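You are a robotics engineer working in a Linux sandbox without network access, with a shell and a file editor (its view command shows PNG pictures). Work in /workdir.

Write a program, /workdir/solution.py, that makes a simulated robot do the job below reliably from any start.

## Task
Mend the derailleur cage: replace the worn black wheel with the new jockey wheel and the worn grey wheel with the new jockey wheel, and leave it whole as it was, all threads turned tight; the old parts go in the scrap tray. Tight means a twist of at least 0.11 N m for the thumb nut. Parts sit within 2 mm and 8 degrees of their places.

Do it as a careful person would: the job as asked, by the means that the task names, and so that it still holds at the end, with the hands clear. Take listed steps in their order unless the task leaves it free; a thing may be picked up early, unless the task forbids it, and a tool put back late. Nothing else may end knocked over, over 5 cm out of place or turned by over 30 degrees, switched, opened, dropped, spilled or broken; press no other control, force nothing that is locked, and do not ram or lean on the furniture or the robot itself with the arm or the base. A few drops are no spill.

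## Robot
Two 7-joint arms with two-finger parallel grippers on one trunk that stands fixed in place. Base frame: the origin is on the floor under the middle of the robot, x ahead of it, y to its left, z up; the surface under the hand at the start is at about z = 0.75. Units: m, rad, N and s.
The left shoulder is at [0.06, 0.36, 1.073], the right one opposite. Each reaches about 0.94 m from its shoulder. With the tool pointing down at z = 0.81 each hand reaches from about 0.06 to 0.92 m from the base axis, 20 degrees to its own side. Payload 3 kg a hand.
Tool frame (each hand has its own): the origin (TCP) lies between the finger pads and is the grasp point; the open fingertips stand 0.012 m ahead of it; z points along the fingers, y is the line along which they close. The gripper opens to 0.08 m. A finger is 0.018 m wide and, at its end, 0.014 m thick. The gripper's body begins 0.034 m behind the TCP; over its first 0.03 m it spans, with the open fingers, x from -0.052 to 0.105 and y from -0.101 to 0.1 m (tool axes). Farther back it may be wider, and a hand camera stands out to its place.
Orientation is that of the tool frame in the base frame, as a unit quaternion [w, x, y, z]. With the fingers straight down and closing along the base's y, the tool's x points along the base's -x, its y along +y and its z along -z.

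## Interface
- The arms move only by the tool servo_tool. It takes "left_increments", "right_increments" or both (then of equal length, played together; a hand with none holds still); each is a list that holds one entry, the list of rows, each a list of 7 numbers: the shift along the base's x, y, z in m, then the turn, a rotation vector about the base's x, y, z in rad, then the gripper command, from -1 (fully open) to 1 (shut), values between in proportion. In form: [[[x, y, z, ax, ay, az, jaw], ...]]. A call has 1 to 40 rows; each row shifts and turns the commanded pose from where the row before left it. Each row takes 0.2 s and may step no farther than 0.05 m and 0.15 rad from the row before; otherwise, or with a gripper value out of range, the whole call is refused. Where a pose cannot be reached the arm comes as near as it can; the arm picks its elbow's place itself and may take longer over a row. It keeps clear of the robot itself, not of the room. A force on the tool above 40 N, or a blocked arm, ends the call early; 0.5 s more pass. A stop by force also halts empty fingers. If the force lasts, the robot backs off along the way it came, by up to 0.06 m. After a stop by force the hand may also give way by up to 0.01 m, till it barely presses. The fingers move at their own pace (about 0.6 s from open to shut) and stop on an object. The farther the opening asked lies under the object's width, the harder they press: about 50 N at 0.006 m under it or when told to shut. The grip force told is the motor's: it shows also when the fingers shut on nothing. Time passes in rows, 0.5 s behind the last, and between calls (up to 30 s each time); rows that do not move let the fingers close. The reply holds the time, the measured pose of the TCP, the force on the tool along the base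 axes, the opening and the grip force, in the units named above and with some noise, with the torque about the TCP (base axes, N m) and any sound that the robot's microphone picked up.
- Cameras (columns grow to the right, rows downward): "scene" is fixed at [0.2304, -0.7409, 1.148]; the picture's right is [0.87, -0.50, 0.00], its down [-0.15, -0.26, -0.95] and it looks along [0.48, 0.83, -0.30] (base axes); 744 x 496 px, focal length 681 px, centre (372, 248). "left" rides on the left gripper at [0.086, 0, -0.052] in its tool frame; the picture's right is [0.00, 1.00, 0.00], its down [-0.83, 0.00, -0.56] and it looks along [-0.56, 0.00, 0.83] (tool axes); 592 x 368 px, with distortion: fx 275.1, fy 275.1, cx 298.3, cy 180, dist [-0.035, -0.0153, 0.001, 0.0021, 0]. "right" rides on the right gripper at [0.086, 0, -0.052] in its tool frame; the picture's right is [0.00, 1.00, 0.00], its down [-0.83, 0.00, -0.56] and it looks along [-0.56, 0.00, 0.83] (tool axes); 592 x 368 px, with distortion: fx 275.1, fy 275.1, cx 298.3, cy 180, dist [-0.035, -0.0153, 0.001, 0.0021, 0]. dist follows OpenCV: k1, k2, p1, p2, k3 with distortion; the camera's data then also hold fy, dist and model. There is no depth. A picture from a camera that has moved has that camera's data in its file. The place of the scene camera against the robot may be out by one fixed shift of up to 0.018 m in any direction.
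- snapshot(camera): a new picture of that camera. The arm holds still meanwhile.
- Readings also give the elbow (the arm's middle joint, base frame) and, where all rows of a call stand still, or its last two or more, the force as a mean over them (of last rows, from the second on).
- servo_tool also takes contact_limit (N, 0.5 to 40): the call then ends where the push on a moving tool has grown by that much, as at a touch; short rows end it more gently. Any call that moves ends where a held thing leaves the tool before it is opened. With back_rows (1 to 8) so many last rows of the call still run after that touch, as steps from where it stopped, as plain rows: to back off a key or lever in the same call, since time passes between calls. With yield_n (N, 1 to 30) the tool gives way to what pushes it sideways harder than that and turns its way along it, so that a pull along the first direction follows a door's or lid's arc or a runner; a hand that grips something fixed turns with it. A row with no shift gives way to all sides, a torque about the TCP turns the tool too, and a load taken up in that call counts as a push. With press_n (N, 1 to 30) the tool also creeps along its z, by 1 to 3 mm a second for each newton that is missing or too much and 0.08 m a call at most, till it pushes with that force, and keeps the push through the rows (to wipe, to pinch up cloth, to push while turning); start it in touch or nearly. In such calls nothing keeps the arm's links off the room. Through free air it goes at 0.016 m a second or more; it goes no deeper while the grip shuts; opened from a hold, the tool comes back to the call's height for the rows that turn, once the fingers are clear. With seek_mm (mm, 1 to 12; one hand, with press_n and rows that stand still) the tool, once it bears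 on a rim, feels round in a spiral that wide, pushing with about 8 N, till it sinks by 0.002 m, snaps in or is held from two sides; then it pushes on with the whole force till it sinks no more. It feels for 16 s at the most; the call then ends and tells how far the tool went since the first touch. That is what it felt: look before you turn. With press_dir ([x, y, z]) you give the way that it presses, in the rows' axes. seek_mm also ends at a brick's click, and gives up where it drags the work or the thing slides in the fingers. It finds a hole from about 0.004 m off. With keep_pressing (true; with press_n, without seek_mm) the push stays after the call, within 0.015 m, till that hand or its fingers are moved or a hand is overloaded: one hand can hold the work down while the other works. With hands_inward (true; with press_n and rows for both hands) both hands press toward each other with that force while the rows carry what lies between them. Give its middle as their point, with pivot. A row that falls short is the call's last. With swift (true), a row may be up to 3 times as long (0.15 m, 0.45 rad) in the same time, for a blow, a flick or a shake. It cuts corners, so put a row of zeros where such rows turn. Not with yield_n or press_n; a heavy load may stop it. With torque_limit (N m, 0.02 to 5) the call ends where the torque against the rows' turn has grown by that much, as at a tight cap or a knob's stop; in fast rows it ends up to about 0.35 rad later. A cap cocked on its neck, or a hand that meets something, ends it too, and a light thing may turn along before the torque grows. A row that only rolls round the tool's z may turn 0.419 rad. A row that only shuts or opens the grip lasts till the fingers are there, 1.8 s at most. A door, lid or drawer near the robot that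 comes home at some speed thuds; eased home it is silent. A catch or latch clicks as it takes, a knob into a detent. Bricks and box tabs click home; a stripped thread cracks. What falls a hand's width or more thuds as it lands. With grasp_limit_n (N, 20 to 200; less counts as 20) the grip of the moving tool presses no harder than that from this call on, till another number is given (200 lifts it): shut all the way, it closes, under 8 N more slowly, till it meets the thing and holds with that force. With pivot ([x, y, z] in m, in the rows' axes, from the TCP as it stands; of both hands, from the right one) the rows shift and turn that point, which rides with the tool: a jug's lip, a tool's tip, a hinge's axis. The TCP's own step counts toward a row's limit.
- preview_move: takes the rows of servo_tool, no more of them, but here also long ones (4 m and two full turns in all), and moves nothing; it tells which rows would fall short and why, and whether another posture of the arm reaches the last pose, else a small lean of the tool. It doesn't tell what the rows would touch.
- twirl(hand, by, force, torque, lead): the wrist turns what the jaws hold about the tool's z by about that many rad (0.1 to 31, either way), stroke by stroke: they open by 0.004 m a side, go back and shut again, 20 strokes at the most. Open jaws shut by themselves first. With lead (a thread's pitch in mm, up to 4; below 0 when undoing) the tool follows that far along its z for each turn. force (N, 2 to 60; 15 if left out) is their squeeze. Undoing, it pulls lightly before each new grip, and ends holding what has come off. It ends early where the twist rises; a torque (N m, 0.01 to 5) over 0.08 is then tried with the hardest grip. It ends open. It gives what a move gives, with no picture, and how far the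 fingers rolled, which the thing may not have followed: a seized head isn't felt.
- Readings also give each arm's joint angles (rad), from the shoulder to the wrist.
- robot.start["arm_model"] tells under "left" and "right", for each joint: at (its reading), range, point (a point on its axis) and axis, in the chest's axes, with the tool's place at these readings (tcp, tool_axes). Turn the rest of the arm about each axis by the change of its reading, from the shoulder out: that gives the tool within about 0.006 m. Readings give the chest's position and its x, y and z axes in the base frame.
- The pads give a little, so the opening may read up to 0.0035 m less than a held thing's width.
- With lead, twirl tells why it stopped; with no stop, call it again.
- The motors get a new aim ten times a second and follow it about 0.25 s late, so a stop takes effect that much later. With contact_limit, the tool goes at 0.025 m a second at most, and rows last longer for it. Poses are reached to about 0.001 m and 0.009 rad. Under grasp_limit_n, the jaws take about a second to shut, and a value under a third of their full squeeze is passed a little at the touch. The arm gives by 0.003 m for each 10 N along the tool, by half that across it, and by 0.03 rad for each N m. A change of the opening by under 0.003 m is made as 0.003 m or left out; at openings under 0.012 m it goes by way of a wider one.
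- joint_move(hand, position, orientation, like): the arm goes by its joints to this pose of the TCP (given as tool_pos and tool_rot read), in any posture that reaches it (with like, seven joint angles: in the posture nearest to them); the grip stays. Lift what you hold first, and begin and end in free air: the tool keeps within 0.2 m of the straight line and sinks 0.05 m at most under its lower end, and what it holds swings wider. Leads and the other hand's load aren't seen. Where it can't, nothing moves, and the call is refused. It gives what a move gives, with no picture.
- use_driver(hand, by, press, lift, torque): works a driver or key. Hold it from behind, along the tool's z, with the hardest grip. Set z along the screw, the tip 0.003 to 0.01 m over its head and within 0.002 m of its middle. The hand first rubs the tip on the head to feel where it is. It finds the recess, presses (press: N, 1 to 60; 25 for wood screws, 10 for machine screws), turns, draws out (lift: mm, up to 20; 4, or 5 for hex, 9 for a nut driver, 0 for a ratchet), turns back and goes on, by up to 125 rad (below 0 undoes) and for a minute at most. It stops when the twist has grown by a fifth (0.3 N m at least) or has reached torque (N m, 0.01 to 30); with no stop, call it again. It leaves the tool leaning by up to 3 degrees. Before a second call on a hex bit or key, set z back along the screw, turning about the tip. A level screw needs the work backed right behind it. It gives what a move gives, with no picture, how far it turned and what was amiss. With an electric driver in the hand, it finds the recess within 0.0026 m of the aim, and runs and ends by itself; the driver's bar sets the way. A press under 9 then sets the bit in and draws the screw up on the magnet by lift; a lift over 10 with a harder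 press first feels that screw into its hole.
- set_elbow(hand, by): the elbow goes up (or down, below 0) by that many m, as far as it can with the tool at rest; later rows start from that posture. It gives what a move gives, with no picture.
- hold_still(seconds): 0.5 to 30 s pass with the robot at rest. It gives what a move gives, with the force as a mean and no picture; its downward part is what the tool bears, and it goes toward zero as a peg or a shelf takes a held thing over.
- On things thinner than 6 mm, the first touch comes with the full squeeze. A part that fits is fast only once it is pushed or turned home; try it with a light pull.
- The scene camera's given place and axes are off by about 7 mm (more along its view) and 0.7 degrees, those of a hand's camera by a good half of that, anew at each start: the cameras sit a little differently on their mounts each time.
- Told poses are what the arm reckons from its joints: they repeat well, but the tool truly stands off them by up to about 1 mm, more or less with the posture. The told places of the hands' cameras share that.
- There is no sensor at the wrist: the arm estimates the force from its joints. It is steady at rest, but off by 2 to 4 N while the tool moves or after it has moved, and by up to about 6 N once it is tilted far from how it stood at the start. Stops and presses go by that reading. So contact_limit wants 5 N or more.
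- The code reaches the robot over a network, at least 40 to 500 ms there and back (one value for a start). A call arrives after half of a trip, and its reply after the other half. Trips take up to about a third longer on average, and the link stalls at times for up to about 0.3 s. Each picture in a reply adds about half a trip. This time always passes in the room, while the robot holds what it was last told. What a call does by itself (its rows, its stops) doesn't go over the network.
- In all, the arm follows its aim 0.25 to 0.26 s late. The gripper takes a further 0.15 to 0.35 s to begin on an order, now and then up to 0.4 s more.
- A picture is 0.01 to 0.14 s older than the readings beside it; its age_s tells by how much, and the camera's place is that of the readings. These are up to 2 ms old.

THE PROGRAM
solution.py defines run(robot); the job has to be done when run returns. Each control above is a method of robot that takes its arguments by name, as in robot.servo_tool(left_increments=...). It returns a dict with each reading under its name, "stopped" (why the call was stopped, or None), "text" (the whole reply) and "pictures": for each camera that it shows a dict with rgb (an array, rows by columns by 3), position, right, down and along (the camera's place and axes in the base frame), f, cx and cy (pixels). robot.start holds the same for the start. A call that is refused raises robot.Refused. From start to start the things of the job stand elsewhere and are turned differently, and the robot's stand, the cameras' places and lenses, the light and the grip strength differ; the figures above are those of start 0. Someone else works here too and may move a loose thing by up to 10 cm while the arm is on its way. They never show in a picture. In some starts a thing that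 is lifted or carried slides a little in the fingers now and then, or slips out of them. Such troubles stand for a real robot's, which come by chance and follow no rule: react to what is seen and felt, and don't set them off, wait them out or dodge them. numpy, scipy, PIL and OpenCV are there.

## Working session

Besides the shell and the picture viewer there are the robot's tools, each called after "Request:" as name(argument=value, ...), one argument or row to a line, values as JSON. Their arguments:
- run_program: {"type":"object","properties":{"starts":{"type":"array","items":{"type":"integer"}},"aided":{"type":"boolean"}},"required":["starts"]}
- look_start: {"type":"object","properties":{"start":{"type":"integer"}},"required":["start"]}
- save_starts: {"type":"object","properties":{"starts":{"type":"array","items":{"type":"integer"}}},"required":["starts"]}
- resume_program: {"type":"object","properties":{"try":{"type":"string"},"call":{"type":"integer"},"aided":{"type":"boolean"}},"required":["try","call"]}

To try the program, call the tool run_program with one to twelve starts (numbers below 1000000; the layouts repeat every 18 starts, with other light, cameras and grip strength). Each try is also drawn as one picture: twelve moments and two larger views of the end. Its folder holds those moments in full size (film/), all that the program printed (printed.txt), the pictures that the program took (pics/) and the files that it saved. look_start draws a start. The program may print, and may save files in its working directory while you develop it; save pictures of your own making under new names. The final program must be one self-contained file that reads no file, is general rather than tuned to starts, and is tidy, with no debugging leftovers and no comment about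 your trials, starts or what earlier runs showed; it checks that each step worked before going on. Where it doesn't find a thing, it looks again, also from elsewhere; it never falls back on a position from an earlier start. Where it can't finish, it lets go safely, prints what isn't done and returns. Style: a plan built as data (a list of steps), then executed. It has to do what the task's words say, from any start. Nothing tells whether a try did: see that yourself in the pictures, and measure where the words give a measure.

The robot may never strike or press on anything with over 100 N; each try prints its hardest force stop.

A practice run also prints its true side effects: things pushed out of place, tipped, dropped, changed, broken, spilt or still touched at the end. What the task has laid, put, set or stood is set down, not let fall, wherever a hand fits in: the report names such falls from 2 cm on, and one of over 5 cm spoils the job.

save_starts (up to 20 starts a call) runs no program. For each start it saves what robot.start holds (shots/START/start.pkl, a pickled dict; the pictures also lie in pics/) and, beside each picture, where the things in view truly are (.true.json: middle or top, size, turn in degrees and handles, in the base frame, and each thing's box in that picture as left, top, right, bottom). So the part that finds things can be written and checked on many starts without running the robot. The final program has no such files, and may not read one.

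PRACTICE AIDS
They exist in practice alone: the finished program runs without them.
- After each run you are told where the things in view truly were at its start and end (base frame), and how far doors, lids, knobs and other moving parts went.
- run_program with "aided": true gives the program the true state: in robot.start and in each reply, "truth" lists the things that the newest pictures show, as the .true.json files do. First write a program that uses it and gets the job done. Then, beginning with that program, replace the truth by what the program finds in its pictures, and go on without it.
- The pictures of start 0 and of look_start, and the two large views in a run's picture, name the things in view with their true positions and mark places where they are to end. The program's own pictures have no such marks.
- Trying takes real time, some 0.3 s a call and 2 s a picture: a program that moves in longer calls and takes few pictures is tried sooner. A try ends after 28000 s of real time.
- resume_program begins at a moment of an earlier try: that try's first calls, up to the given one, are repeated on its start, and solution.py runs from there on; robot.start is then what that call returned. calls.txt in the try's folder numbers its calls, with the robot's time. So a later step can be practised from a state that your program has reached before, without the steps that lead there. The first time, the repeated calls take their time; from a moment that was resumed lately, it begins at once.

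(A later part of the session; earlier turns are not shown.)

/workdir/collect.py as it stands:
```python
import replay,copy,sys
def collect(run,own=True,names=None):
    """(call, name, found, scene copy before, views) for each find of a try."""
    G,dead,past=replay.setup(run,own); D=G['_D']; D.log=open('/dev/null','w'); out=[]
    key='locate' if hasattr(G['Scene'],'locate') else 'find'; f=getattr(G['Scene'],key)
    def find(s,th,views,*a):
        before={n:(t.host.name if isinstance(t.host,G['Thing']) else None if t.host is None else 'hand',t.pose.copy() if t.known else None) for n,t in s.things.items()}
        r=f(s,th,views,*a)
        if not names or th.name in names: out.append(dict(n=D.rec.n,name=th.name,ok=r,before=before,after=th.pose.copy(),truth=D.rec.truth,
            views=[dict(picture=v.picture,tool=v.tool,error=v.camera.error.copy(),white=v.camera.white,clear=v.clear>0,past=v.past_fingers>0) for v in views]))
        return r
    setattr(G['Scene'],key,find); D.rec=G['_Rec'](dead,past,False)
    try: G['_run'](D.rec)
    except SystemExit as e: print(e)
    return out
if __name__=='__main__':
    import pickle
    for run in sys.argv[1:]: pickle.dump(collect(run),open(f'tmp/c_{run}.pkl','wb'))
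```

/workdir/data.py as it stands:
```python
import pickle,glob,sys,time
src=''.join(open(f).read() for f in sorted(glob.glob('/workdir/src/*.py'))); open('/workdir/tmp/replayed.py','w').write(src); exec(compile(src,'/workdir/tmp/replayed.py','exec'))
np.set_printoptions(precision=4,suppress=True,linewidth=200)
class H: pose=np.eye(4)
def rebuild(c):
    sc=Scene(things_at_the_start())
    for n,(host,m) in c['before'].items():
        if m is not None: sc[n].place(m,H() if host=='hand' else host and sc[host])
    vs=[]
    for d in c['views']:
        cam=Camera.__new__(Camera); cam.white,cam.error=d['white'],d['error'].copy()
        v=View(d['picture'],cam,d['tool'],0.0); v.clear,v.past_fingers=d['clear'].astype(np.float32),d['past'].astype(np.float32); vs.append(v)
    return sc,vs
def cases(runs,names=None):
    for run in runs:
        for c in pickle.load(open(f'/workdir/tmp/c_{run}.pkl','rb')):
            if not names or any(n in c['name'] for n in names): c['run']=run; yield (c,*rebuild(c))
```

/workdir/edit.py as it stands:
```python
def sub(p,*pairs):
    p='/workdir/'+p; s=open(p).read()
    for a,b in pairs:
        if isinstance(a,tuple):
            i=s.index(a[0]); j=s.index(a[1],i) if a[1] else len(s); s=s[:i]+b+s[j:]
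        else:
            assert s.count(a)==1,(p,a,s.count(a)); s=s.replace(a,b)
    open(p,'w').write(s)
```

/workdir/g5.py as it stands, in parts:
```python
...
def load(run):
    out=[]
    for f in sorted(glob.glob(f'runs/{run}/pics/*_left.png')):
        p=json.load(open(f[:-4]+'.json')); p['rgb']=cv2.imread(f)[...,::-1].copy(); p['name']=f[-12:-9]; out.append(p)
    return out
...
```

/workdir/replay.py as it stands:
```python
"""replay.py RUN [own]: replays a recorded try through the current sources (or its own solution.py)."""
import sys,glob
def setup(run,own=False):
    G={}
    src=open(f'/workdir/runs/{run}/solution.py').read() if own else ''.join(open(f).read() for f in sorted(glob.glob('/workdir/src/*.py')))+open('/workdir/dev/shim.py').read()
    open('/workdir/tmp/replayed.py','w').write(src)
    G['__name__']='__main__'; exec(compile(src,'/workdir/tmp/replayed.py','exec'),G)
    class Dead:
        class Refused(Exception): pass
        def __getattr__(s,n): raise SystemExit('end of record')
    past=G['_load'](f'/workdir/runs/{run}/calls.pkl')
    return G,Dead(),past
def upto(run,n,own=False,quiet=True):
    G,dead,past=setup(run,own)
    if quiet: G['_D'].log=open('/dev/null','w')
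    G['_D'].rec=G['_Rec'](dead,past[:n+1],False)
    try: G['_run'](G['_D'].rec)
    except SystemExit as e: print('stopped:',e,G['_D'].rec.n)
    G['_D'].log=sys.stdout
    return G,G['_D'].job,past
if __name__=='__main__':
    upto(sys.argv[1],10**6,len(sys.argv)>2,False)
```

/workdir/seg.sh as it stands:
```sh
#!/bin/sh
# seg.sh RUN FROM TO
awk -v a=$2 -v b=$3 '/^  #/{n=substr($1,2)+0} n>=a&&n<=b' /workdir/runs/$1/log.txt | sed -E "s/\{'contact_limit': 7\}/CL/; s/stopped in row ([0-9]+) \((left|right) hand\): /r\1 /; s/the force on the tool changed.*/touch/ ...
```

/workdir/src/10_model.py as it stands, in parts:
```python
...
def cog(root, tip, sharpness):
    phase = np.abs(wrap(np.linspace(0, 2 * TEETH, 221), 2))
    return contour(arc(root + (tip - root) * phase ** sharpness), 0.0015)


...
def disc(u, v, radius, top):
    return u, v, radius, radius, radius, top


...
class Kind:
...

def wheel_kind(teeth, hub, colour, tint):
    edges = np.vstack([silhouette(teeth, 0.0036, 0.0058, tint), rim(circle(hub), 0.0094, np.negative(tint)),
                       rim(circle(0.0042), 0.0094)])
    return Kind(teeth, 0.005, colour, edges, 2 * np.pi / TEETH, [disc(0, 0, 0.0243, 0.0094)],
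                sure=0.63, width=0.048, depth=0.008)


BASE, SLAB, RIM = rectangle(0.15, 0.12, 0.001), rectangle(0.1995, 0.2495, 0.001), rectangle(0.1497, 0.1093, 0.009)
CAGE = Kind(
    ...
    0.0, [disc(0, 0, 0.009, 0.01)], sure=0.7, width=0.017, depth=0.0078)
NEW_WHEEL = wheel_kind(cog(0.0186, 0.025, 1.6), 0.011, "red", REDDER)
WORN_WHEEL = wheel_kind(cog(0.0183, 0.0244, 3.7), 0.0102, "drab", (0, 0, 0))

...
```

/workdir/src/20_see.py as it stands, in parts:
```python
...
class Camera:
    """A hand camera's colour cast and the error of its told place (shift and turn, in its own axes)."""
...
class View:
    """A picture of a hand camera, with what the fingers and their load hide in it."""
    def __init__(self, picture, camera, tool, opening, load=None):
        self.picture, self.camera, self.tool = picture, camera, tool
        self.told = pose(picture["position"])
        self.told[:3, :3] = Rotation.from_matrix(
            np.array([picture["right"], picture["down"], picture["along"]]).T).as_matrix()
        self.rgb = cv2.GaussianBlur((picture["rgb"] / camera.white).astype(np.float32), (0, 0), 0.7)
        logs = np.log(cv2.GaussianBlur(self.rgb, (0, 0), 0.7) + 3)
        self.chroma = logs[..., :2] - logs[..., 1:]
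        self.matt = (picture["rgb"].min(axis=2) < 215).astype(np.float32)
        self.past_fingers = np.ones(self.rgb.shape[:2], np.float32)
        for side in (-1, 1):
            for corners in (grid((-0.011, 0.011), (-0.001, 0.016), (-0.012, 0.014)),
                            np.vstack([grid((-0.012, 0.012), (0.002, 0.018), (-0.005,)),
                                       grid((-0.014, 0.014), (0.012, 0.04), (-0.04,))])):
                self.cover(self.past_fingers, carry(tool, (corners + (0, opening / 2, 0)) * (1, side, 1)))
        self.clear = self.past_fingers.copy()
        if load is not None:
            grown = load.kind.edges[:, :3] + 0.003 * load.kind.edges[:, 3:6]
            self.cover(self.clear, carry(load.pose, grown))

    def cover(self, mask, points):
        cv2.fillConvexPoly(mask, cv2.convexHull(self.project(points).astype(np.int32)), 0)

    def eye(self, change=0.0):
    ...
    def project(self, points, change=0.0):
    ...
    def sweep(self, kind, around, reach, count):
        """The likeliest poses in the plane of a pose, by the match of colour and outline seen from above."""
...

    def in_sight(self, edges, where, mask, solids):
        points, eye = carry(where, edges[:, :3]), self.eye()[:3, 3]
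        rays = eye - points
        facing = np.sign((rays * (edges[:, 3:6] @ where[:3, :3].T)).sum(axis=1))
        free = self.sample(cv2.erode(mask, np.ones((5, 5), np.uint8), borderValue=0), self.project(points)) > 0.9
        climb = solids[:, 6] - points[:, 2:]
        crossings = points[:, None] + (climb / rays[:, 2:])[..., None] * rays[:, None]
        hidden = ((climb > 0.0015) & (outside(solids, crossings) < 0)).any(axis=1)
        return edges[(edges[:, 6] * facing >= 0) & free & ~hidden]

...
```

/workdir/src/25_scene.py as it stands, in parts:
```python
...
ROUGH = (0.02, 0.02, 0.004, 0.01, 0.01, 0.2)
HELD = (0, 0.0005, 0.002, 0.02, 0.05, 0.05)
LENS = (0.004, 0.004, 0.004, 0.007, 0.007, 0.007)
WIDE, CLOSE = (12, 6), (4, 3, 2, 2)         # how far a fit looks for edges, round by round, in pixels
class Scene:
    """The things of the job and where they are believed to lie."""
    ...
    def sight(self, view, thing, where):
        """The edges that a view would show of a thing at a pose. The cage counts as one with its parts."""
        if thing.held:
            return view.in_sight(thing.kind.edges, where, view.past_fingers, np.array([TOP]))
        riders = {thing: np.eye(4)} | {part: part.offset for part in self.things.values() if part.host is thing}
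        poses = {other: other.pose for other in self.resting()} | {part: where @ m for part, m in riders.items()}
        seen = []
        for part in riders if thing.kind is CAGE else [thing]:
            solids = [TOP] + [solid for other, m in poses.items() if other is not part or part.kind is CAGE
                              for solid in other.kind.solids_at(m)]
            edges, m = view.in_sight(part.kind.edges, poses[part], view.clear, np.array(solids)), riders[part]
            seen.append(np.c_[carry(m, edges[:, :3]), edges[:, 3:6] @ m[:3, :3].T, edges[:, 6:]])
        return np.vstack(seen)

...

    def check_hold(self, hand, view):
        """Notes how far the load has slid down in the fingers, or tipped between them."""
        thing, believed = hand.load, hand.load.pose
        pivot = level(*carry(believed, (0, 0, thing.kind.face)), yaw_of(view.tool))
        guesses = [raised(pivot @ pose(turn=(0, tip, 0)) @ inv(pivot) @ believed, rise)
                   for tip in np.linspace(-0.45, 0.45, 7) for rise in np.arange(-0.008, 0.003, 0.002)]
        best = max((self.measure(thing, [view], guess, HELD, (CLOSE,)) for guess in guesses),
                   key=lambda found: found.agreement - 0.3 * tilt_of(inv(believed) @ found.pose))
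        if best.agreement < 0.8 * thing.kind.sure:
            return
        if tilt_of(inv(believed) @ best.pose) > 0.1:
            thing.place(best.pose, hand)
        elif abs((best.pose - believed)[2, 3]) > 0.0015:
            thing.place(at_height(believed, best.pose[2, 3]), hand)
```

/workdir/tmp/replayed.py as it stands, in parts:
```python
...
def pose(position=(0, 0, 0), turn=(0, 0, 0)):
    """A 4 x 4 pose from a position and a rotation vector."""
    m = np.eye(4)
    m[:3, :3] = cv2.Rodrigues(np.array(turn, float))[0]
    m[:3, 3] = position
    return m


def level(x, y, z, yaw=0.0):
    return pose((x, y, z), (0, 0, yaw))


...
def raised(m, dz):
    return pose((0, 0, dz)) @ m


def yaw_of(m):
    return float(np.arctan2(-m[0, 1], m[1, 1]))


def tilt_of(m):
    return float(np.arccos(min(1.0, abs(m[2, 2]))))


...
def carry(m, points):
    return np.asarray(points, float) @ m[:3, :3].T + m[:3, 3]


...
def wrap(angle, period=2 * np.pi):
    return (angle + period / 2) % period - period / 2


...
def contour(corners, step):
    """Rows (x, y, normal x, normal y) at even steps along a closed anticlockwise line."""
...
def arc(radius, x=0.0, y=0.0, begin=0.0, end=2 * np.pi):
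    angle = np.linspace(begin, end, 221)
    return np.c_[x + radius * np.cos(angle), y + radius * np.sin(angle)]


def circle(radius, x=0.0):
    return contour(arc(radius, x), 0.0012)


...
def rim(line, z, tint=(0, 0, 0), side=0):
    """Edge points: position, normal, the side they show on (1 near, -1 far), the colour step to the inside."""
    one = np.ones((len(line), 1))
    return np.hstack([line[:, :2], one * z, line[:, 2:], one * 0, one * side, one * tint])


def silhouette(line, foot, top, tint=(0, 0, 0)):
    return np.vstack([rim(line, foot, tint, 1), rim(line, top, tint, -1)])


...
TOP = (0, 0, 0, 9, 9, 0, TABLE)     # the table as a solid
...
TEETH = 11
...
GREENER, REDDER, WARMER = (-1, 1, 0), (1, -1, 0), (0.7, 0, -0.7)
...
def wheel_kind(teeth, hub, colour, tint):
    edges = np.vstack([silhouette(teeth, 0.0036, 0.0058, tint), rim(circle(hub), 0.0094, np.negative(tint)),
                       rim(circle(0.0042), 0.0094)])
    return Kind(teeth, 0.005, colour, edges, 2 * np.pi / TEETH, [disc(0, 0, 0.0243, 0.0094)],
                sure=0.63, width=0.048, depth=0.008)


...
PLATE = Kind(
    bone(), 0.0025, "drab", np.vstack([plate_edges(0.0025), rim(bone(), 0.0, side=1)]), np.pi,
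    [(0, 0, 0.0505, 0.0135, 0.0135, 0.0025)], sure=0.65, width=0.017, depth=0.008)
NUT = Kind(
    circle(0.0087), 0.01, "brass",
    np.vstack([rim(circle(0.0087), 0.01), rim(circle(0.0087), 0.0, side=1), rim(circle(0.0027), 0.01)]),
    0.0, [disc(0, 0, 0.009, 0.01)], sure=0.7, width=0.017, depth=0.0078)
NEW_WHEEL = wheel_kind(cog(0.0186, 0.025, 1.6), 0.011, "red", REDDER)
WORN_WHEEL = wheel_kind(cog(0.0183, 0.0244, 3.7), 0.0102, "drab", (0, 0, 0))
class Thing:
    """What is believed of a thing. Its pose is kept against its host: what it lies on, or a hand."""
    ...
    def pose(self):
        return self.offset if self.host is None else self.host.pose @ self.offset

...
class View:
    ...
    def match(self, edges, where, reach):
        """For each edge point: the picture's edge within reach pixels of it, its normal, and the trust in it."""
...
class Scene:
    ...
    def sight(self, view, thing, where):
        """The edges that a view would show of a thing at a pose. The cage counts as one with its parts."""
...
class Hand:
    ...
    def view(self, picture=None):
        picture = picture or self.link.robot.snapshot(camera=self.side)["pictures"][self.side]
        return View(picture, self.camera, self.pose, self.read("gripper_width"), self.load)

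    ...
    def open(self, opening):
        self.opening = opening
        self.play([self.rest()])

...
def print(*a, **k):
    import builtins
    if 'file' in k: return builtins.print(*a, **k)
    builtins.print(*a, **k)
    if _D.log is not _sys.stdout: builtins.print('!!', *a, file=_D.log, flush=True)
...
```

```bash
cd /workdir && for r in 008_start0 008_start9; do python holds.py $r; done 2>&1 | tail -20; grep -c seek_mm runs/00[89]*/log.txt; sh seg.sh 009_start5 138 146; sh seg.sh 009_start1 150 168
```

```text
008_start0 89 second nut taken [0.1 0.  8.3] slid [-0.2  0.2  2.8] tilt 0 w 0.0159
008_start0 91 second nut taken [0.1 0.  8.3] slid [-0.3  0.2  1.8] tilt 0 w 0.0159
008_start0 180 worn grey wheel taken [ 0.5 -0.4  6.7] slid [-0.9  1.2 -0.3] tilt 0 w 0.0467
008_start0 229 plate taken [0.6 0.  6.7] slid [0.4 0.  3.8] tilt 0 w 0.0165
008_start0 243 plate taken [0.6 0.  6.7] slid [ 1.1 -0.2  3. ] tilt 1 w 0.0165
008_start0 245 plate taken [0.6 0.  6.7] slid [ 0.9 -0.2  3.5] tilt 1 w 0.0165
008_start0 262 plate taken [0.6 0.  6.7] slid [0.3 0.  2.4] tilt 1 w 0.0165
008_start0 264 plate taken [0.6 0.  6.7] slid [ 0.2 -0.8  2. ] tilt 0 w 0.0165
runs/008_start0/log.txt:9
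runs/008_start2/log.txt:0
runs/008_start7/log.txt:0
runs/008_start9/log.txt:1
runs/009_start1/log.txt:2
runs/009_start11/log.txt:2
runs/009_start13/log.txt:0
runs/009_start15/log.txt:1
runs/009_start16/log.txt:1
runs/009_start2/log.txt:1
runs/009_start5/log.txt:2
runs/009_start7/log.txt:1
 #138 snap left
 hold worn black wheel: off[-0.1943 -0.4659 8.2016] [ 0.6504 -0.0513 0.8358] yaw14.6 tilt0.3 ERR[-1.6 -1.3 -0.5] dyaw-0.4 (15.0 tilt0) 0.5s
 find tray: OK [ 0.6729 -0.0633 0.75 ] yaw-84.2 tilt0.0 ERR[-0.1 -0.3] dyaw-0.2 (-84.0 tilt0) [*0.99/84 *0.99/82 0.12/8 *0.99/84] 0.2s
 #139 t326 l 2r d[0.9 2.9 1. ] a-0.01 -> [ 0.6513 -0.0481 0.8453] yaw0.10 tilt0.01 w0.0465 F[-2.2 -1. -0.1] j7 0.738
 #140 t330 l 15r d[ 0. 0. -71.6] CL -> [ 0.6519 -0.0481 0.7741] yaw0.10 tilt0.01 w0.0465 F[0.4 0.5 1.2] j7 0.74
 #141 t332 l 8r d[ 0. 0. -15.4] CL -> [ 0.6522 -0.0484 0.7663] yaw0.10 tilt0.00 w0.0465 F[-2.2 1. 1.7] j7 0.735 STOP r8 touch
 #142 t334 l 4r d[ 0. 0. -7.6] CL -> [ 0.6518 -0.0483 0.7663] yaw0.10 tilt0.01 w0.0465 F[-1.5 -2.1 1.3] j7 0.733 STOP r4 touch
 #143 t334 l 1r d[0. 0. 0.] -> [ 0.6519 -0.0482 0.7663] yaw0.10 tilt0.01 w0.0585 F[-1. -2.2 1.4] j7 0.733 STOP r1 the force on the tool passed its limit at 40 N (the readings are from after 
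 #144 t336 l 2r d[ 0. 0. 30.] -> [ 0.652 -0.0483 0.7964] yaw0.10 tilt0.01 w0.0582 F[-1.1 -0.7 -1.7] j7 0.731
 #145 t337 l 3r d[-0.7 -0.1 48.6] -> [ 0.6515 -0.0482 0.8449] yaw0.10 tilt0.01 w0.0582 F[-1.1 -0.4 0.8] j7 0.73
 #146 snap left
 #150 t341 l 2r d[1.2 0.2 0.4] -> [0.7493 0.2981 0.8453] yaw0.53 tilt0.01 w0.0587 F[-0.1 1.6 -0.3] j7 0.518
 #151 t344 l 14r d[ 0. 0. -69.8] CL -> [0.7497 0.2976 0.7752] yaw0.53 tilt0.01 w0.0587 F[-0.9 0.4 1.5] j7 0.51
 #152 t346 l 1r d[0. 0. 0.] G200 -> [0.7496 0.2976 0.7751] yaw0.53 tilt0.01 w0.0479 F[-0.9 0.5 1.2] j7 0.51
 #153 t348 l 7r d[ 0. 0. 25.] CL -> [0.7493 0.2979 0.8005] yaw0.53 tilt0.01 w0.0479 F[-0.5 0.5 -1.3] j7 0.513
 #154 t352 l 16r d[ -45. -190.2 101.8] a-1.43 -> [0.7046 0.1072 0.9026] yaw-0.90 tilt0.00 w0.0479 F[ 0.1 0.9 -0.9] j7 -0.487
 #155 snap left
 #156 t354 l 5r d[ 35. 28.5 -30.2] -> [0.7391 0.1357 0.8721] yaw-0.90 tilt0.00 w0.0479 F[-0.6 0.7 -1.2] j7 -0.545
 #157 snap left
 hold first new wheel: off[ 0.3462 -0.4418 6.771 ] [0.7385 0.1357 0.8653] yaw-174.1 tilt0.1 ERR[-1.5 0.7 1. ] dyaw-0.1 (-174.0 tilt3) 0.5s
 find cage: OK [0.7476 0.0997 0.75 ] yaw-75.9 tilt0.0 ERR[-0.4 -0.3] dyaw0.1 (-76.0 tilt0) [*0.86/133 *0.86/122 *0.86/133 *0.86/122] 0.2s
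 #158 t356 l 2r d[ 0. -0.1 -1.5] -> [0.7391 0.1354 0.8704] yaw-0.91 tilt0.00 w0.0479 F[ 0. 1.7 -0.8] j7 -0.552
 #159 t358 l 7r d[ 0. 0. -33.6] CL -> [0.7391 0.1355 0.8371] yaw-0.91 tilt0.00 w0.0479 F[ 0.7 1.1 -1.5] j7 -0.548
 #160 t361 l 16r d[ 0. 0. -31.5] CL -> [0.7394 0.136 0.8226] yaw-0.91 tilt0.00 w0.0479 F[ 0.5 -0.4 0. ] j7 -0.548 STOP r10 touch
 #161 t362 l 9r d[ 0. 0. -17.] CL -> [0.7394 0.136 0.8226] yaw-0.91 tilt0.00 w0.0479 F[ 0.8 -0.6 0.1] j7 -0.548 STOP r4 touch
 #162 t367 l 3r d[0. 0. 0.] SEEK -> [0.7375 0.1364 0.8137] yaw-0.90 tilt0.01 w0.0479 F[-0.4 -0.3 -0.4] j7 -0.538 STOP r3 it sank and bears again, or is held from two sides; the commanded pos
 #163 t369 l 5r d[ 0. 0. -8.1] CL -> [0.7376 0.1363 0.8137] yaw-0.90 tilt0.01 w0.0479 F[-0.1 0.4 -0.1] j7 -0.538 STOP r3 touch
 #164 t370 l 1r d[0. 0. 0.] -> [0.7376 0.1363 0.8137] yaw-0.90 tilt0.01 w0.0597 F[-0.1 0.4 -0.2] j7 -0.538
 #165 t371 l 2r d[ 0. 0. 30.] -> [0.7372 0.1363 0.8432] yaw-0.90 tilt0.01 w0.0597 F[ 0.3 1.8 -2.1] j7 -0.539
 #166 t372 l 2r d[ 1.3 -0.7 29.6] -> [0.7396 0.1353 0.8731] yaw-0.90 tilt0.01 w0.0597 F[ 0. 1. -0.6] j7 -0.539
 #167 snap left
 #168 t374 l 5r d[-36.3 -27.7 29.5] -> [0.7028 0.1078 0.9026] yaw-0.90 tilt0.01 w0.0597 F[ 0.1 0.6 -0.2] j7 -0.482
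```

```bash
cd /workdir && python - <<'E'
from edit import sub
sub('src/20_see.py',
("""        self.past_fingers = np.ones(self.rgb.shape[:2], np.float32)
""","""        self.clear = np.ones(self.rgb.shape[:2], np.float32)
"""),
("""                self.cover(self.past_fingers, carry(tool, (corners + (0, opening / 2, 0)) * (1, side, 1)))
        self.clear = self.past_fingers.copy()
        if load is not None:
            grown = load.kind.edges[:, :3] + 0.003 * load.kind.edges[:, 3:6]
            self.cover(self.clear, carry(load.pose, grown))

    def cover(self, mask, points):
        cv2.fillConvexPoly(mask, cv2.convexHull(self.project(points).astype(np.int32)), 0)
""","""                self.cover(carry(tool, (corners + (0, opening / 2, 0)) * (1, side, 1)))
        if load is not None:
            self.cover(carry(load.pose, load.kind.edges[:, :3] + 0.003 * load.kind.edges[:, 3:6]))

    def cover(self, points):
        cv2.fillConvexPoly(self.clear, cv2.convexHull(self.project(points).astype(np.int32)), 0)
"""),
("def in_sight(self, edges, where, mask, solids):","def in_sight(self, edges, where, solids):"),
("cv2.erode(mask, np.ones((5, 5), np.uint8), borderValue=0)","cv2.erode(self.clear, np.ones((5, 5), np.uint8), borderValue=0)"),
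)
sub('src/25_scene.py',
("HELD = (0, 0.0005, 0.002, 0.02, 0.05, 0.05)","HELD = (0.002, 0.0005, 0.002, 0.02, 0.05, 0.05)"),
("view.in_sight(thing.kind.edges, where, view.past_fingers, np.array([TOP]))","view.in_sight(thing.kind.edges, where, np.array([TOP]))"),
("poses[part], view.clear, np.array(solids))","poses[part], np.array(solids))"),
(("    def check_hold(",None),'''    def in_fingers(self, thing, view):
        """The pose at which a view shows a held part, which may have slid or tipped; or None."""
        believed = thing.pose
        pivot = level(*carry(believed, (0, 0, thing.kind.face)), yaw_of(view.tool))
        planes = [raised(pivot @ pose(turn=(0, tip, 0)) @ inv(pivot) @ believed, rise)
                  for tip in np.linspace(-0.45, 0.45, 7) for rise in (0, -0.003, -0.006)]
        guesses = planes + [guess for plane in planes for guess in view.sweep(thing.kind, plane, 0.014, 1)]
        best = max((self.measure(thing, [view], guess, HELD, (CLOSE,)) for guess in guesses),
                   key=lambda found: found.agreement - 0.3 * tilt_of(inv(believed) @ found.pose))
        return best.pose if best.agreement >= 0.8 * thing.kind.sure else None


'''))
E
cat > t14.py <<'E'
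from data import *
KI={'nut':NUT,'plate':PLATE,'new wheel':NEW_WHEEL,'worn':WORN_WHEEL}; HALF={NUT:.005,PLATE:.00125,NEW_WHEEL:.0047,WORN_WHEEL:.0047}
ag=[]; ms=Scene.measure
def measure(*a): r=ms(*a); ag.append(r.agreement); return r
Scene.measure=measure
R={}
for run in sys.argv[1:]:
  for d in pickle.load(open(f'tmp/h_{run}.pkl','rb')):
    K=[k for n,k in KI.items() if n in d['name']][0]; h=H(); h.pose=d['tool']; th=h.load=Thing(d['name'],K,h,d['taken'].copy())
    cam=Camera.__new__(Camera); cam.white,cam.error=d['white'],d['error']; v=View(d['picture'],cam,d['tool'],d['width']); ag.clear(); t=time.time()
    m=Scene([th]).in_fingers(th,v); b=carry(d['taken'],(0,0,HALF[K]))
    if m is None: print(run,d['n'],d['name'],'NONE',round(max(ag),2)); continue
    off=inv(h.pose)@m; a=carry(off,(0,0,HALF[K])); tl=tilt_of(inv(d['taken'])@off)
    if norm(d['true']-b)<.0025: R.setdefault([n for n in KI if n in d['name']][0],[]).append([*(a-b)*1e3,tl*57,max(ag),time.time()-t])
    if norm(a-b)>.0025 or norm(d['true']-b)>.0025 or max(ag)<K.sure or tl>.08: print(run,d['n'],d['name'],'slid',np.round((d['true']-b)*1e3,1),d['tilt'],'est',np.round((a-b)*1e3,1),'tilt',round(tl*57),round(max(ag),2),round(time.time()-t,1))
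for n,r in R.items(): r=np.array(r); print(n,len(r),'mean',r.mean(0).round(2),'sd',r.std(0).round(2),'min',r.min(0).round(2),'max',r.max(0).round(2))
E
sed -i 's/v.clear,v.past_fingers=d\[.clear.\].astype(np.float32),d\[.past.\].astype(np.float32)/v.clear=d["clear"].astype(np.float32)/' data.py
sed -i 's/,past=v.past_fingers>0//' collect.py
python t14.py 008_start0 008_start9 009_start1 009_start2 009_start5 009_start7 009_start11 009_start13 009_start15 009_start16
```

```text
008_start0 89 second nut slid [-0.2  0.2  2.8] 0 est [-0.7 -0.   2.8] tilt 0 0.93 0.5
008_start0 229 plate slid [0.4 0.  3.8] 0 est [0.1 0.1 3.7] tilt 1 0.91 2.1
008_start0 243 plate slid [ 1.1 -0.2  3. ] 1 est [-0.2 -0.1  2.9] tilt 0 0.92 2.0
008_start0 245 plate slid [ 0.9 -0.2  3.5] 1 est [-0.3 -0.2  3.2] tilt 0 0.92 1.8
008_start9 140 worn black wheel slid [-0.3  1.  -0.3] 1 est [-1.3  0.7  0.3] tilt 0 0.6 1.0
008_start9 161 first new wheel NONE 0.43
008_start9 163 first new wheel NONE 0.4
008_start9 226 second new wheel slid [ 1.2  0.7 -0.2] 0 est [-5.5  1.   3.5] tilt 1 0.57 0.9
008_start9 228 second new wheel slid [ 1.  -0.  -0.3] 0 est [-2.4  0.6  1. ] tilt 1 0.54 0.8
008_start9 336 second nut slid [-0.6 -0.3  0.2] 1 est [-2.3 -0.2  1.1] tilt 0 0.98 0.4
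009_start1 155 first new wheel slid [-0.8  0.6 -1.3] 3 est [-4.6  1.   0.9] tilt 3 0.69 0.9
009_start1 157 first new wheel slid [-1.5  0.7 -0.8] 3 est [-6.4  0.9  2.3] tilt 3 0.66 0.9
009_start1 309 second nut slid [-0.1  0.1  0.4] 0 est [-2.2  0.2  1.3] tilt 0 0.98 0.4
009_start2 157 first new wheel NONE 0.43
009_start2 159 first new wheel NONE 0.5
009_start2 207 second new wheel slid [ 0.2 -0.7  0.5] 0 est [-2.2 -1.3  2.2] tilt 0 0.62 0.8
009_start2 209 second new wheel slid [-0.1 -0.7  0.1] 1 est [-2.1 -1.1  1.4] tilt 2 0.62 0.8
009_start7 176 first new wheel slid [ 0.3 -1.   0.2] 0 est [-2.2 -1.2  1.4] tilt 1 0.73 0.9
009_start11 110 plate slid [ 0.3 -0.4 -0.5] 0 est [ 0.7 -0.3 -1.2] tilt 1 0.64 1.7
009_start11 154 first new wheel slid [-1.2 -0.2 -0.5] 0 est [-4.5 -1.   2.6] tilt 2 0.68 0.8
009_start11 219 second new wheel slid [ 0.5 -0.1 -0.3] 0 est [-4.8 -1.1  2.7] tilt 2 0.71 0.9
009_start11 221 second new wheel slid [-0.1 -0.4 -0. ] 0 est [-4.8 -1.3  3. ] tilt 2 0.71 0.9
009_start13 140 worn black wheel slid [-9.2 -0.   0.9] 2 est [-9.3  0.3  1.8] tilt 3 0.78 0.9
009_start13 142 worn black wheel slid [-9.3  0.1  1. ] 2 est [-9.4  0.7  1.5] tilt 3 0.84 0.9
009_start13 206 worn black wheel slid [-6.2  0.4  0.2] 5 est [-6.8  0.6  1. ] tilt 5 0.76 1.0
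009_start13 208 worn black wheel slid [-5.7  0.2 -0.1] 5 est [-5.8  1.1  0.4] tilt 5 0.79 1.0
009_start15 156 first new wheel slid [-0.1  0.2 -0.9] 0 est [-3.8  0.9  2.3] tilt 2 0.76 1.0
009_start15 158 first new wheel slid [-0.4 -0.2 -0.3] 0 est [-3.8  0.9  2.1] tilt 2 0.74 1.0
009_start15 200 second new wheel slid [-1.1 -1.1 -1.1] 0 est [-3.6 -1.1  1.8] tilt 2 0.67 1.0
009_start15 202 second new wheel slid [-0.5 -1.  -0.1] 0 est [-3.8 -1.1  2.7] tilt 2 0.73 0.9
009_start16 174 first new wheel slid [ 9.6 -0.4  0.3] 0 est [8.1 0.2 2.1] tilt 1 0.59 1.0
009_start16 176 first new wheel slid [10.7 -1.3  0.5] 0 est [ 8.8 -0.1  1.6] tilt 1 0.65 1.0
nut 73 mean [-0.75 -0.01  0.43  0.45  0.93  0.45] sd [0.73 0.17 0.59 0.34 0.08 0.04] min [-2.27 -0.43 -0.78  0.06  0.74  0.36] max [0.83 0.34 2.22 1.78 1.   0.52]
plate 39 mean [ 0.12 -0.03 -0.18  0.36  0.88  2.07] sd [0.37 0.2  0.66 0.18 0.07 0.15] min [-0.82 -0.45 -1.17  0.05  0.64  1.68] max [0.72 0.38 2.24 0.75 1.   2.31]
worn 44 mean [-0.28  0.2  -0.05  0.3   0.78  0.94] sd [0.54 0.8  0.35 0.15 0.05 0.06] min [-1.45 -1.18 -0.98  0.08  0.6   0.82] max [0.79 1.07 0.74 0.65 0.87 1.07]
new wheel 28 mean [-2.57  0.01  1.29  1.26  0.7   0.91] sd [1.63 0.93 1.05 0.65 0.06 0.07] min [-6.4  -1.33 -0.45  0.38  0.54  0.79] max [-0.29  1.41  3.53  2.92  0.79  1.05]
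```

```bash
cd /workdir && cat > t16.py <<'E'
from data import *
KI={'nut':NUT,'plate':PLATE,'new wheel':NEW_WHEEL,'worn':WORN_WHEEL}
tiles=[]
for a in sys.argv[1:]:
  run,n=a.split(':')
  for d in pickle.load(open(f'tmp/h_{run}.pkl','rb')):
    if d['n']!=int(n): continue
    K=[k for n,k in KI.items() if n in d['name']][0]; h=H(); h.pose=d['tool']; th=h.load=Thing(d['name'],K,h,d['taken'].copy())
    cam=Camera.__new__(Camera); cam.white,cam.error=d['white'],d['error']; v=View(d['picture'],cam,d['tool'],d['width'])
    sc=Scene([th]); m=sc.measure(th,[v],th.pose,(0,.0005,.002,.0,.0,.05),(CLOSE,)).pose
    e=sc.sight(v,th,m); px=v.project(carry(m,e[:,:3])); c=v.project(carry(m,[(0,0,.005)]))[0].astype(int)
    x0,y0=c[0]-85,c[1]-55; S=5
    im=cv2.resize(d['picture']['rgb'][y0:y0+110,x0:x0+170],None,fx=S,fy=S,interpolation=cv2.INTER_CUBIC)
    for p in px: cv2.circle(im,(int((p[0]-x0+.5)*S),int((p[1]-y0+.5)*S)),1,(0,255,0),-1)
    tiles.append(im)
cv2.imwrite('tmp/a.png',np.vstack([np.hstack(tiles[i:i+2]) for i in range(0,len(tiles),2)])[...,::-1])
E
python t16.py 009_start2:159 009_start11:221 009_start15:158 008_start9:163
```

```text
(no output)
```

View /workdir/tmp/a.png

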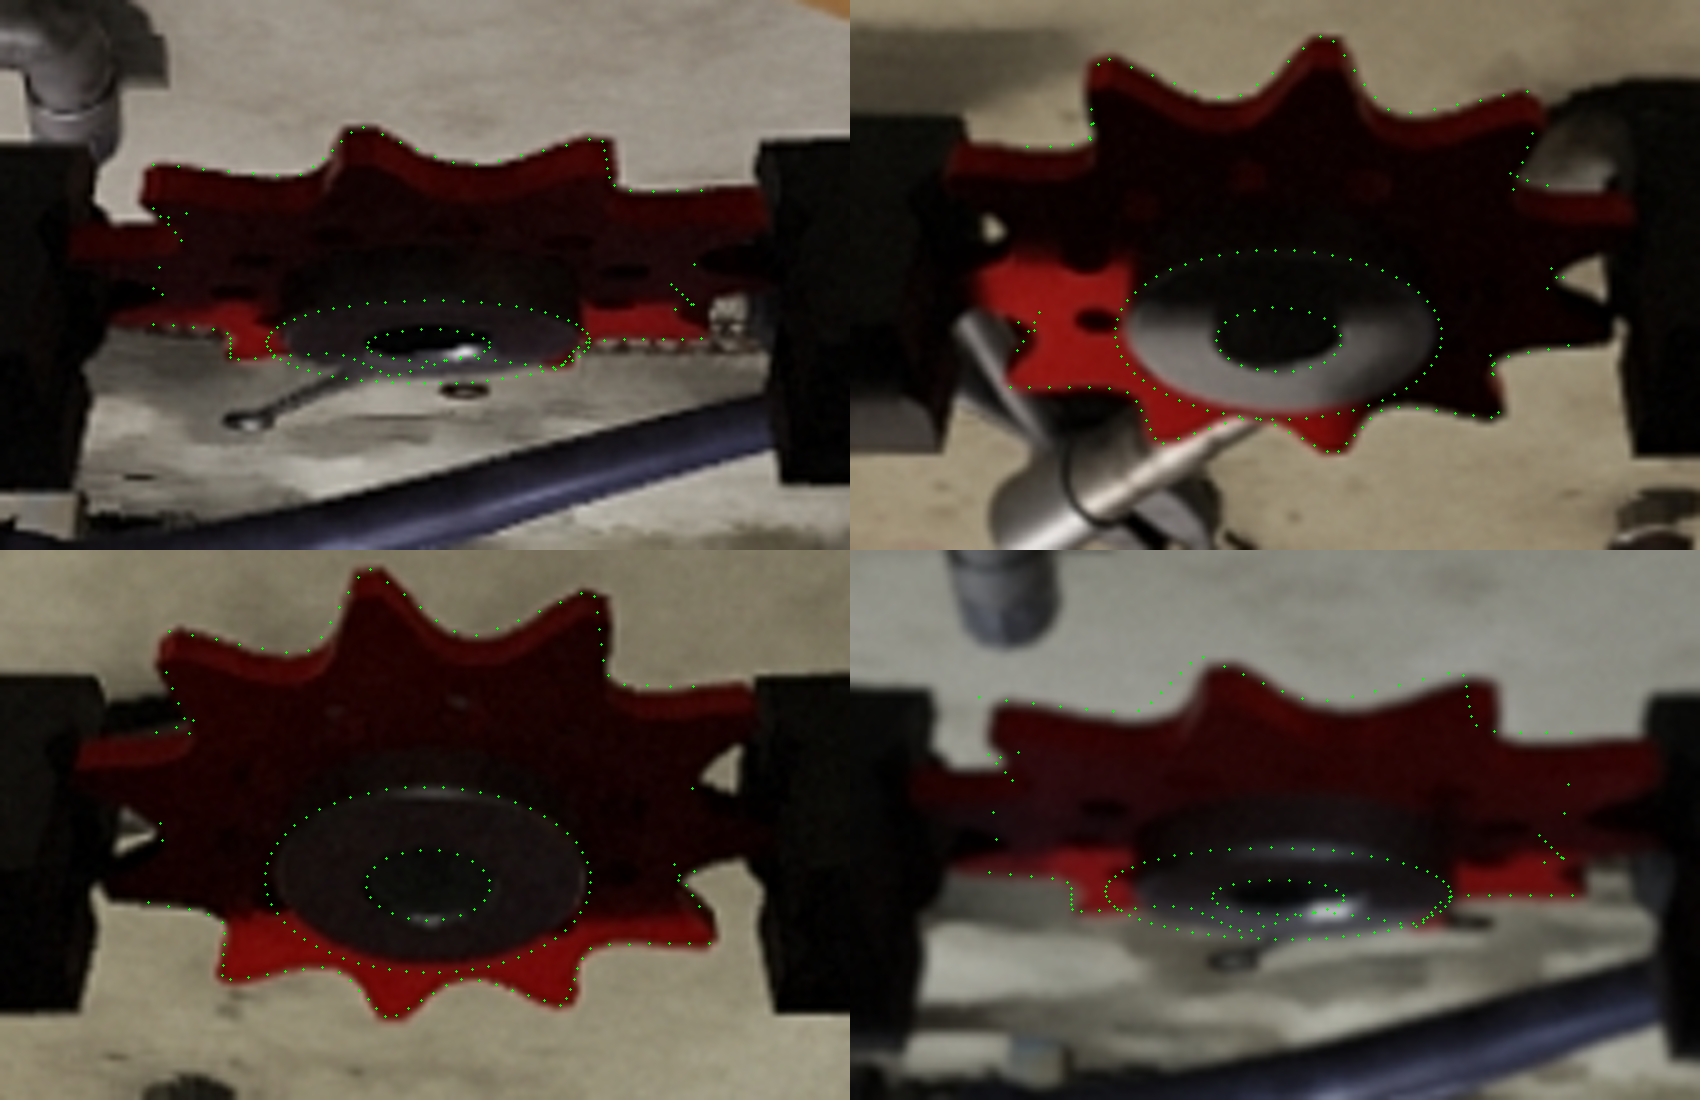

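```bash
cd /workdir && cat > t17.py <<'E'
from data import *
runs='008_start0 008_start9 009_start1 009_start2 009_start5 009_start7 009_start11 009_start13 009_start15 009_start16'.split()
def resid(K,key):
  out=[]
  for run in runs:
    for d in pickle.load(open(f'tmp/h_{run}.pkl','rb')):
      if key not in d['name'] or tilt_of(d['tool'])>.2 or norm(d['true']-carry(d['taken'],(0,0,.0047)))>.0025: continue
      h=H(); h.pose=d['tool']; th=h.load=Thing(d['name'],K,h,d['taken'].copy())
      cam=Camera.__new__(Camera); cam.white,cam.error=d['white'],d['error']; v=View(d['picture'],cam,d['tool'],d['width'])
      sc=Scene([th]); F=sc.measure(th,[v],th.pose,(0,.001,.002,.0,.0,.05),(CLOSE,CLOSE)); m=F.pose
      e=sc.sight(v,th,m); f,ac,tr=v.match(e,m,2); p=v.project(carry(m,e[:,:3])); q=v.project(carry(m,e[:,:3]+1e-3*e[:,3:6]))
      sc_=((q-p)*ac).sum(1); r=((f-p)*ac).sum(1)/sc_
      out.append(np.c_[norm(e[:,:2],axis=1),e[:,2],np.abs(wrap(np.arctan2(e[:,1],e[:,0])*TEETH/np.pi,2)),r,tr,sc_,e[:,6]])
  return np.vstack(out)
for K,key in((NEW_WHEEL,'new'),(WORN_WHEEL,'worn')):
  R=resid(K,key); ok=(R[:,4]>.5)&(R[:,5]>1.2)
  print(key)
  for name,sel in [('hole',R[:,0]<.005),('hub',(R[:,0]>.005)&(R[:,0]<.013))]+[(f'ph{a:.1f} s{s}',(R[:,0]>.015)&(R[:,2]>=a)&(R[:,2]<a+.2)&(R[:,6]==s)) for s in(1,-1) for a in np.arange(0,1,.2)]:
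    print('  ',name,sel.sum(),(sel&ok).sum(),np.percentile(R[sel&ok,3],[25,50,75]).round(2) if (sel&ok).any() else '')
E
python t17.py
```

```text
new
   hole 504 422 [0.04 0.25 0.42]
   hub 1368 1290 [-0.89 -0.49  0.01]
   ph0.0 s1 164 154 [-0.46 -0.26 -0.07]
   ph0.2 s1 218 201 [-0.65 -0.44 -0.16]
   ph0.4 s1 226 210 [-0.56 -0.32 -0.07]
   ph0.6 s1 197 192 [-0.24 -0.01  0.22]
   ph0.8 s1 232 218 [-0.12  0.1   0.27]
   ph0.0 s-1 220 205 [0.01 0.16 0.37]
   ph0.2 s-1 261 246 [-0.31 -0.08  0.07]
   ph0.4 s-1 255 242 [-0.24 -0.08  0.12]
   ph0.6 s-1 297 280 [0.   0.21 0.42]
   ph0.8 s-1 322 306 [0.09 0.33 0.53]
worn
   hole 924 733 [-0.04  0.16  0.44]
   hub 2332 1608 [-0.31 -0.1   0.21]
   ph0.0 s1 271 261 [-0.12 -0.01  0.12]
   ph0.2 s1 324 312 [-0.08  0.01  0.11]
   ph0.4 s1 338 325 [-0.11 -0.    0.14]
   ph0.6 s1 486 446 [-0.27 -0.16 -0.  ]
   ph0.8 s1 717 689 [-0.24 -0.11  0.02]
   ph0.0 s-1 371 359 [-0.04  0.08  0.2 ]
   ph0.2 s-1 362 352 [-0.02  0.1   0.25]
   ph0.4 s-1 420 409 [-0.    0.1   0.24]
   ph0.6 s-1 569 549 [-0.13 -0.03  0.12]
   ph0.8 s-1 880 856 [-0.18 -0.02  0.07]
```

```bash
cd /workdir && cat > t18.py <<'E'
from data import *
runs='008_start0 008_start9 009_start1 009_start2 009_start5 009_start7 009_start11 009_start13 009_start15 009_start16'.split()
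V=[]
for run in runs:
    for d in pickle.load(open(f'tmp/h_{run}.pkl','rb')):
      if 'new' not in d['name'] or norm(d['true']-carry(d['taken'],(0,0,.0047)))>.0025: continue
      cam=Camera.__new__(Camera); cam.white,cam.error=d['white'],d['error']; V.append((d,View(d['picture'],cam,d['tool'],d['width'])))
def cog2(root,tip,sh,flat):
    phase = np.abs(wrap(np.linspace(0, 2 * TEETH, 221), 2))
    return contour(arc(root + (tip - root) * np.minimum(1,phase/flat) ** sh), 0.0015)
def test(root,tip,sh,flat,hub,lo,hi,hole=.0042):
    t=cog2(root,tip,sh,flat); K=wheel_kind(t,hub,'red',REDDER); K.edges=np.vstack([silhouette(t, lo, hi, REDDER), rim(circle(hub), 0.0094, np.negative(REDDER)),rim(circle(hole), 0.0094)]); R=[]
    for d,v in V:
      h=H(); h.pose=d['tool']; th=h.load=Thing(d['name'],K,h,d['taken'].copy()); sc=Scene([th])
      F=max((sc.measure(th,[v],raised(th.pose,dz),HELD,(CLOSE,)) for dz in(-.001,.001)),key=lambda F:F.agreement); off=inv(h.pose)@F.pose
      R.append([*(carry(off,(0,0,.0047))-carry(d['taken'],(0,0,.0047)))*1e3,57*tilt_of(inv(d['taken'])@off),F.agreement,tilt_of(h.pose)])
    R=np.array(R); a=R[:,5]<.2
    print((root,tip,sh,flat,hub,lo,hi,hole),R[a].mean(0).round(2)[:5],R[a].std(0).round(2)[:3],'lean',R[~a].mean(0).round(2)[:5],R[:,4].min().round(2))
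test(.0186,.025,1.6,1,.011,.0036,.0058)
test(.0186,.025,1.6,1,.0103,.0036,.0058)
test(.0186,.025,2,.92,.0103,.0036,.0058)
test(.0186,.025,2.2,.88,.0103,.0036,.0058)
test(.0186,.025,2.2,.88,.0103,.0038,.006)
test(.0186,.025,2.2,.88,.0105,.0038,.006,.0044)
test(.0186,.025,2.4,.85,.0103,.0038,.006)
test(.0188,.0252,2.2,.88,.0103,.0038,.006)
test(.0186,.0254,1.8,1,.0103,.0038,.006)
E
python t18.py
```

```text
(0.0186, 0.025, 1.6, 1, 0.011, 0.0036, 0.0058, 0.0042) [-1.07  0.03  0.25  0.87  0.7 ] [0.59 0.81 0.67] lean [-1.22  0.19  0.91  1.08  0.51] 0.39
(0.0186, 0.025, 1.6, 1, 0.0103, 0.0036, 0.0058, 0.0042) [-0.06  0.1  -0.34  0.76  0.75] [0.43 0.81 0.53] lean [-0.58  0.3   0.33  0.85  0.53] 0.4
(0.0186, 0.025, 2, 0.92, 0.0103, 0.0036, 0.0058, 0.0042) [-0.26  0.11 -0.32  0.7   0.79] [0.47 0.84 0.5 ] lean [-0.62  0.31  0.34  0.67  0.55] 0.37
(0.0186, 0.025, 2.2, 0.88, 0.0103, 0.0036, 0.0058, 0.0042) [-0.47  0.11 -0.2   0.7   0.78] [0.48 0.84 0.48] lean [-0.48  0.35  0.27  0.7   0.55] 0.36
(0.0186, 0.025, 2.2, 0.88, 0.0103, 0.0038, 0.006, 0.0042) [-0.19  0.11 -0.22  0.73  0.8 ] [0.47 0.83 0.46] lean [-0.73  0.31  0.61  0.48  0.58] 0.41
(0.0186, 0.025, 2.2, 0.88, 0.0105, 0.0038, 0.006, 0.0044) [-0.56  0.13  0.04  0.7   0.84] [0.43 0.85 0.43] lean [-1.    0.32  0.81  0.37  0.58] 0.4
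(0.0186, 0.025, 2.4, 0.85, 0.0103, 0.0038, 0.006, 0.0042) [-0.35  0.11 -0.13  0.72  0.79] [0.49 0.84 0.44] lean [-0.71  0.35  0.6   0.47  0.58] 0.43
(0.0188, 0.0252, 2.2, 0.88, 0.0103, 0.0038, 0.006, 0.0042) [-0.69  0.11  0.08  0.75  0.79] [0.51 0.84 0.46] lean [-0.69  0.35  0.62  0.53  0.58] 0.41
(0.0186, 0.0254, 1.8, 1, 0.0103, 0.0038, 0.006, 0.0042) [ 0.18  0.12 -0.42  0.69  0.8 ] [0.42 0.83 0.49] lean [-0.65  0.28  0.57  0.57  0.56] 0.42
```

```bash
cd /workdir && python - <<'E'
from edit import sub
sub('src/10_model.py',
(("def wheel_kind(","BASE, SLAB"),'''def wheel_kind(teeth, colour, tint):
    edges = np.vstack([silhouette(teeth, 0.0037, 0.0059, tint), rim(circle(0.0103), 0.0094, np.negative(tint)),
                       rim(circle(0.0043), 0.0094)])
    return Kind(teeth, 0.005, colour, edges, 2 * np.pi / TEETH, [disc(0, 0, 0.0243, 0.0094)],
                sure=0.63, width=0.048, depth=0.008)


'''),
("wheel_kind(cog(0.0186, 0.025, 1.6), 0.011, ","wheel_kind(cog(0.0186, 0.0253, 1.8), "),
("wheel_kind(cog(0.0183, 0.0244, 3.7), 0.0102, ","wheel_kind(cog(0.0183, 0.0244, 3.7), "))
sub('src/25_scene.py',
("HELD = (0.002, 0.0005, 0.002, 0.02, 0.05, 0.05)","HELD = (0.002, 0.001, 0.002, 0.02, 0.05, 0.05)"),
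("        return best.pose if best.agreement >= 0.8 * thing.kind.sure else None","        return best.pose"))
E
sed -i "s/h.load=Thing(d\['name'\],K,h,d\['taken'\].copy())/h.load=Thing(d['name'],K,h,d['taken'].copy()); d['taken'][1,3]=th.offset[1,3]=0/" t14.py
sed -i "s/d\['tilt'\],'est'/d['tilt'],'lean',round(tilt_of(h.pose),2),'est'/" t14.py
python t14.py 008_start0 008_start9 009_start1 009_start2 009_start5 009_start7 009_start11 009_start13 009_start15 009_start16; python t12.py 008_start0 008_start9
```

```text
008_start0 89 second nut slid [-0.2  0.2  2.8] 0 lean 0.0 est [0.6 0.  1.9] tilt 1 0.95 0.5
008_start0 229 plate slid [0.4 0.  3.8] 0 lean 0.0 est [0.  0.1 3.8] tilt 1 0.9 2.4
008_start0 243 plate slid [ 1.1 -0.2  3. ] 1 lean 0.01 est [-0.2 -0.1  2.9] tilt 0 0.92 2.3
008_start0 245 plate slid [ 0.9 -0.2  3.5] 1 lean 0.01 est [-0.3 -0.2  3.2] tilt 0 0.92 2.3
008_start9 140 worn black wheel slid [-0.3  0.6 -0.3] 1 lean 0.0 est [-1.3  0.3  0.4] tilt 0 0.59 1.0
008_start9 161 first new wheel slid [-0.  -0.1  0.3] 0 lean 0.3 est [-0.8  0.7  0.6] tilt 1 0.46 1.0
008_start9 163 first new wheel slid [-0.1  0.3  0.2] 0 lean 0.3 est [-2.5  0.5  1.5] tilt 0 0.42 1.0
008_start9 226 second new wheel slid [ 1.2  0.3 -0.2] 0 lean 0.31 est [ 0.9  0.5 -0.5] tilt 0 0.55 1.0
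008_start9 228 second new wheel slid [ 1.  -0.5 -0.3] 0 lean 0.29 est [-0.2  0.6 -0.4] tilt 0 0.56 1.0
009_start2 157 first new wheel slid [-0.6 -0.3  0.4] 0 lean 0.3 est [ 1.6  0.6 -0.7] tilt 0 0.54 1.0
009_start2 159 first new wheel slid [-0.5 -0.4  0.2] 0 lean 0.3 est [ 1.5  0.5 -0.7] tilt 0 0.54 1.0
009_start5 255 first nut slid [ 0.5  0.4 -0.2] 0 lean 0.01 est [-2.   0.2  1.7] tilt 1 0.94 0.4
009_start11 110 plate slid [ 0.3 -0.4 -0.5] 0 lean 0.0 est [ 0.6 -0.3 -1.1] tilt 1 0.57 2.1
009_start13 140 worn black wheel slid [-9.2 -0.5  0.9] 2 lean 0.0 est [-9.3 -0.1  1.9] tilt 3 0.81 1.0
009_start13 142 worn black wheel slid [-9.3 -0.3  1. ] 2 lean 0.0 est [-9.4  0.2  1.6] tilt 3 0.83 1.0
009_start13 206 worn black wheel slid [-6.2  0.   0.2] 5 lean 0.01 est [-5.4  0.2  0.3] tilt 5 0.77 1.0
009_start13 208 worn black wheel slid [-5.7 -0.2 -0.1] 5 lean 0.01 est [-5.8  0.6  0.5] tilt 5 0.81 0.9
009_start16 174 first new wheel slid [9.6 0.1 0.3] 0 lean 0.0 est [10.2  0.5  0.6] tilt 1 0.64 0.9
009_start16 176 first new wheel slid [10.7 -0.9  0.5] 0 lean 0.01 est [11.1  0.1 -0.1] tilt 1 0.7 0.9
nut 73 mean [-0.72  0.    0.41  0.47  0.92  0.47] sd [0.75 0.17 0.6  0.41 0.08 0.04] min [-2.31 -0.38 -0.82  0.03  0.74  0.38] max [0.9  0.37 2.23 1.83 1.   0.52]
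plate 39 mean [ 0.11 -0.02 -0.17  0.35  0.88  2.16] sd [0.37 0.2  0.65 0.18 0.07 0.11] min [-0.84 -0.47 -1.14  0.04  0.57  1.87] max [0.72 0.42 2.25 0.7  0.98 2.4 ]
worn 44 mean [-0.34  0.08  0.09  0.31  0.79  1.  ] sd [0.59 0.39 0.4  0.17 0.06 0.04] min [-2.11 -0.77 -0.79  0.04  0.59  0.87] max [0.7  0.65 0.91 0.78 0.89 1.07]
new wheel 32 mean [ 0.1   0.09 -0.33  0.69  0.73  0.97] sd [0.8  0.5  0.58 0.66 0.12 0.05] min [-2.51 -0.73 -1.38  0.04  0.42  0.83] max [1.64 0.87 1.53 3.2  0.86 1.05]
008_start0 50 board True 0.96 [-0.3 -2.2 -0. ]
008_start0 59 board True 0.92 [-0.3 -2.  -0. ]
008_start0 91 board True 0.95 [ 1.3 -1.7 -0. ]
008_start0 100 board True 0.98 [ 1.3 -1.7 -0. ]
008_start0 121 board True 1.0 [ 0.2 -1.6 -0. ]
008_start0 221 board True 1.0 [ 0.5 -1.6 -0. ]
008_start0 264 board True 1.0 [ 0.7 -1.6 -0. ]
008_start0 295 board True 0.98 [ 0.8 -1.7 -0. ]
008_start0 313 first nut True 0.73 [-0.  -0.9  0. ]
rear derailleur 40 agree [0.67 0.71 0.83] err [0.7 1.3 1.6]
thumb nut 25 agree [0.73 0.84 0.93] err [0.6 1.  1.2]
jockey wheel board 25 agree [0.92 0.96 1.  ] err [1.2 2.1 2.2]
cage plate 9 agree [0.87 0.88 0.97] err [0.8 1.  1. ]
worn black wheel 8 agree [0.72 0.73 0.81] err [0.5 1.  1.4]
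scrap tray 11 agree [0.78 0.82 0.97] err [0.4 0.5 0.6]
new jockey wheel 8 agree [0.71 0.74 0.78] err [0.8 1.2 1.5]
```

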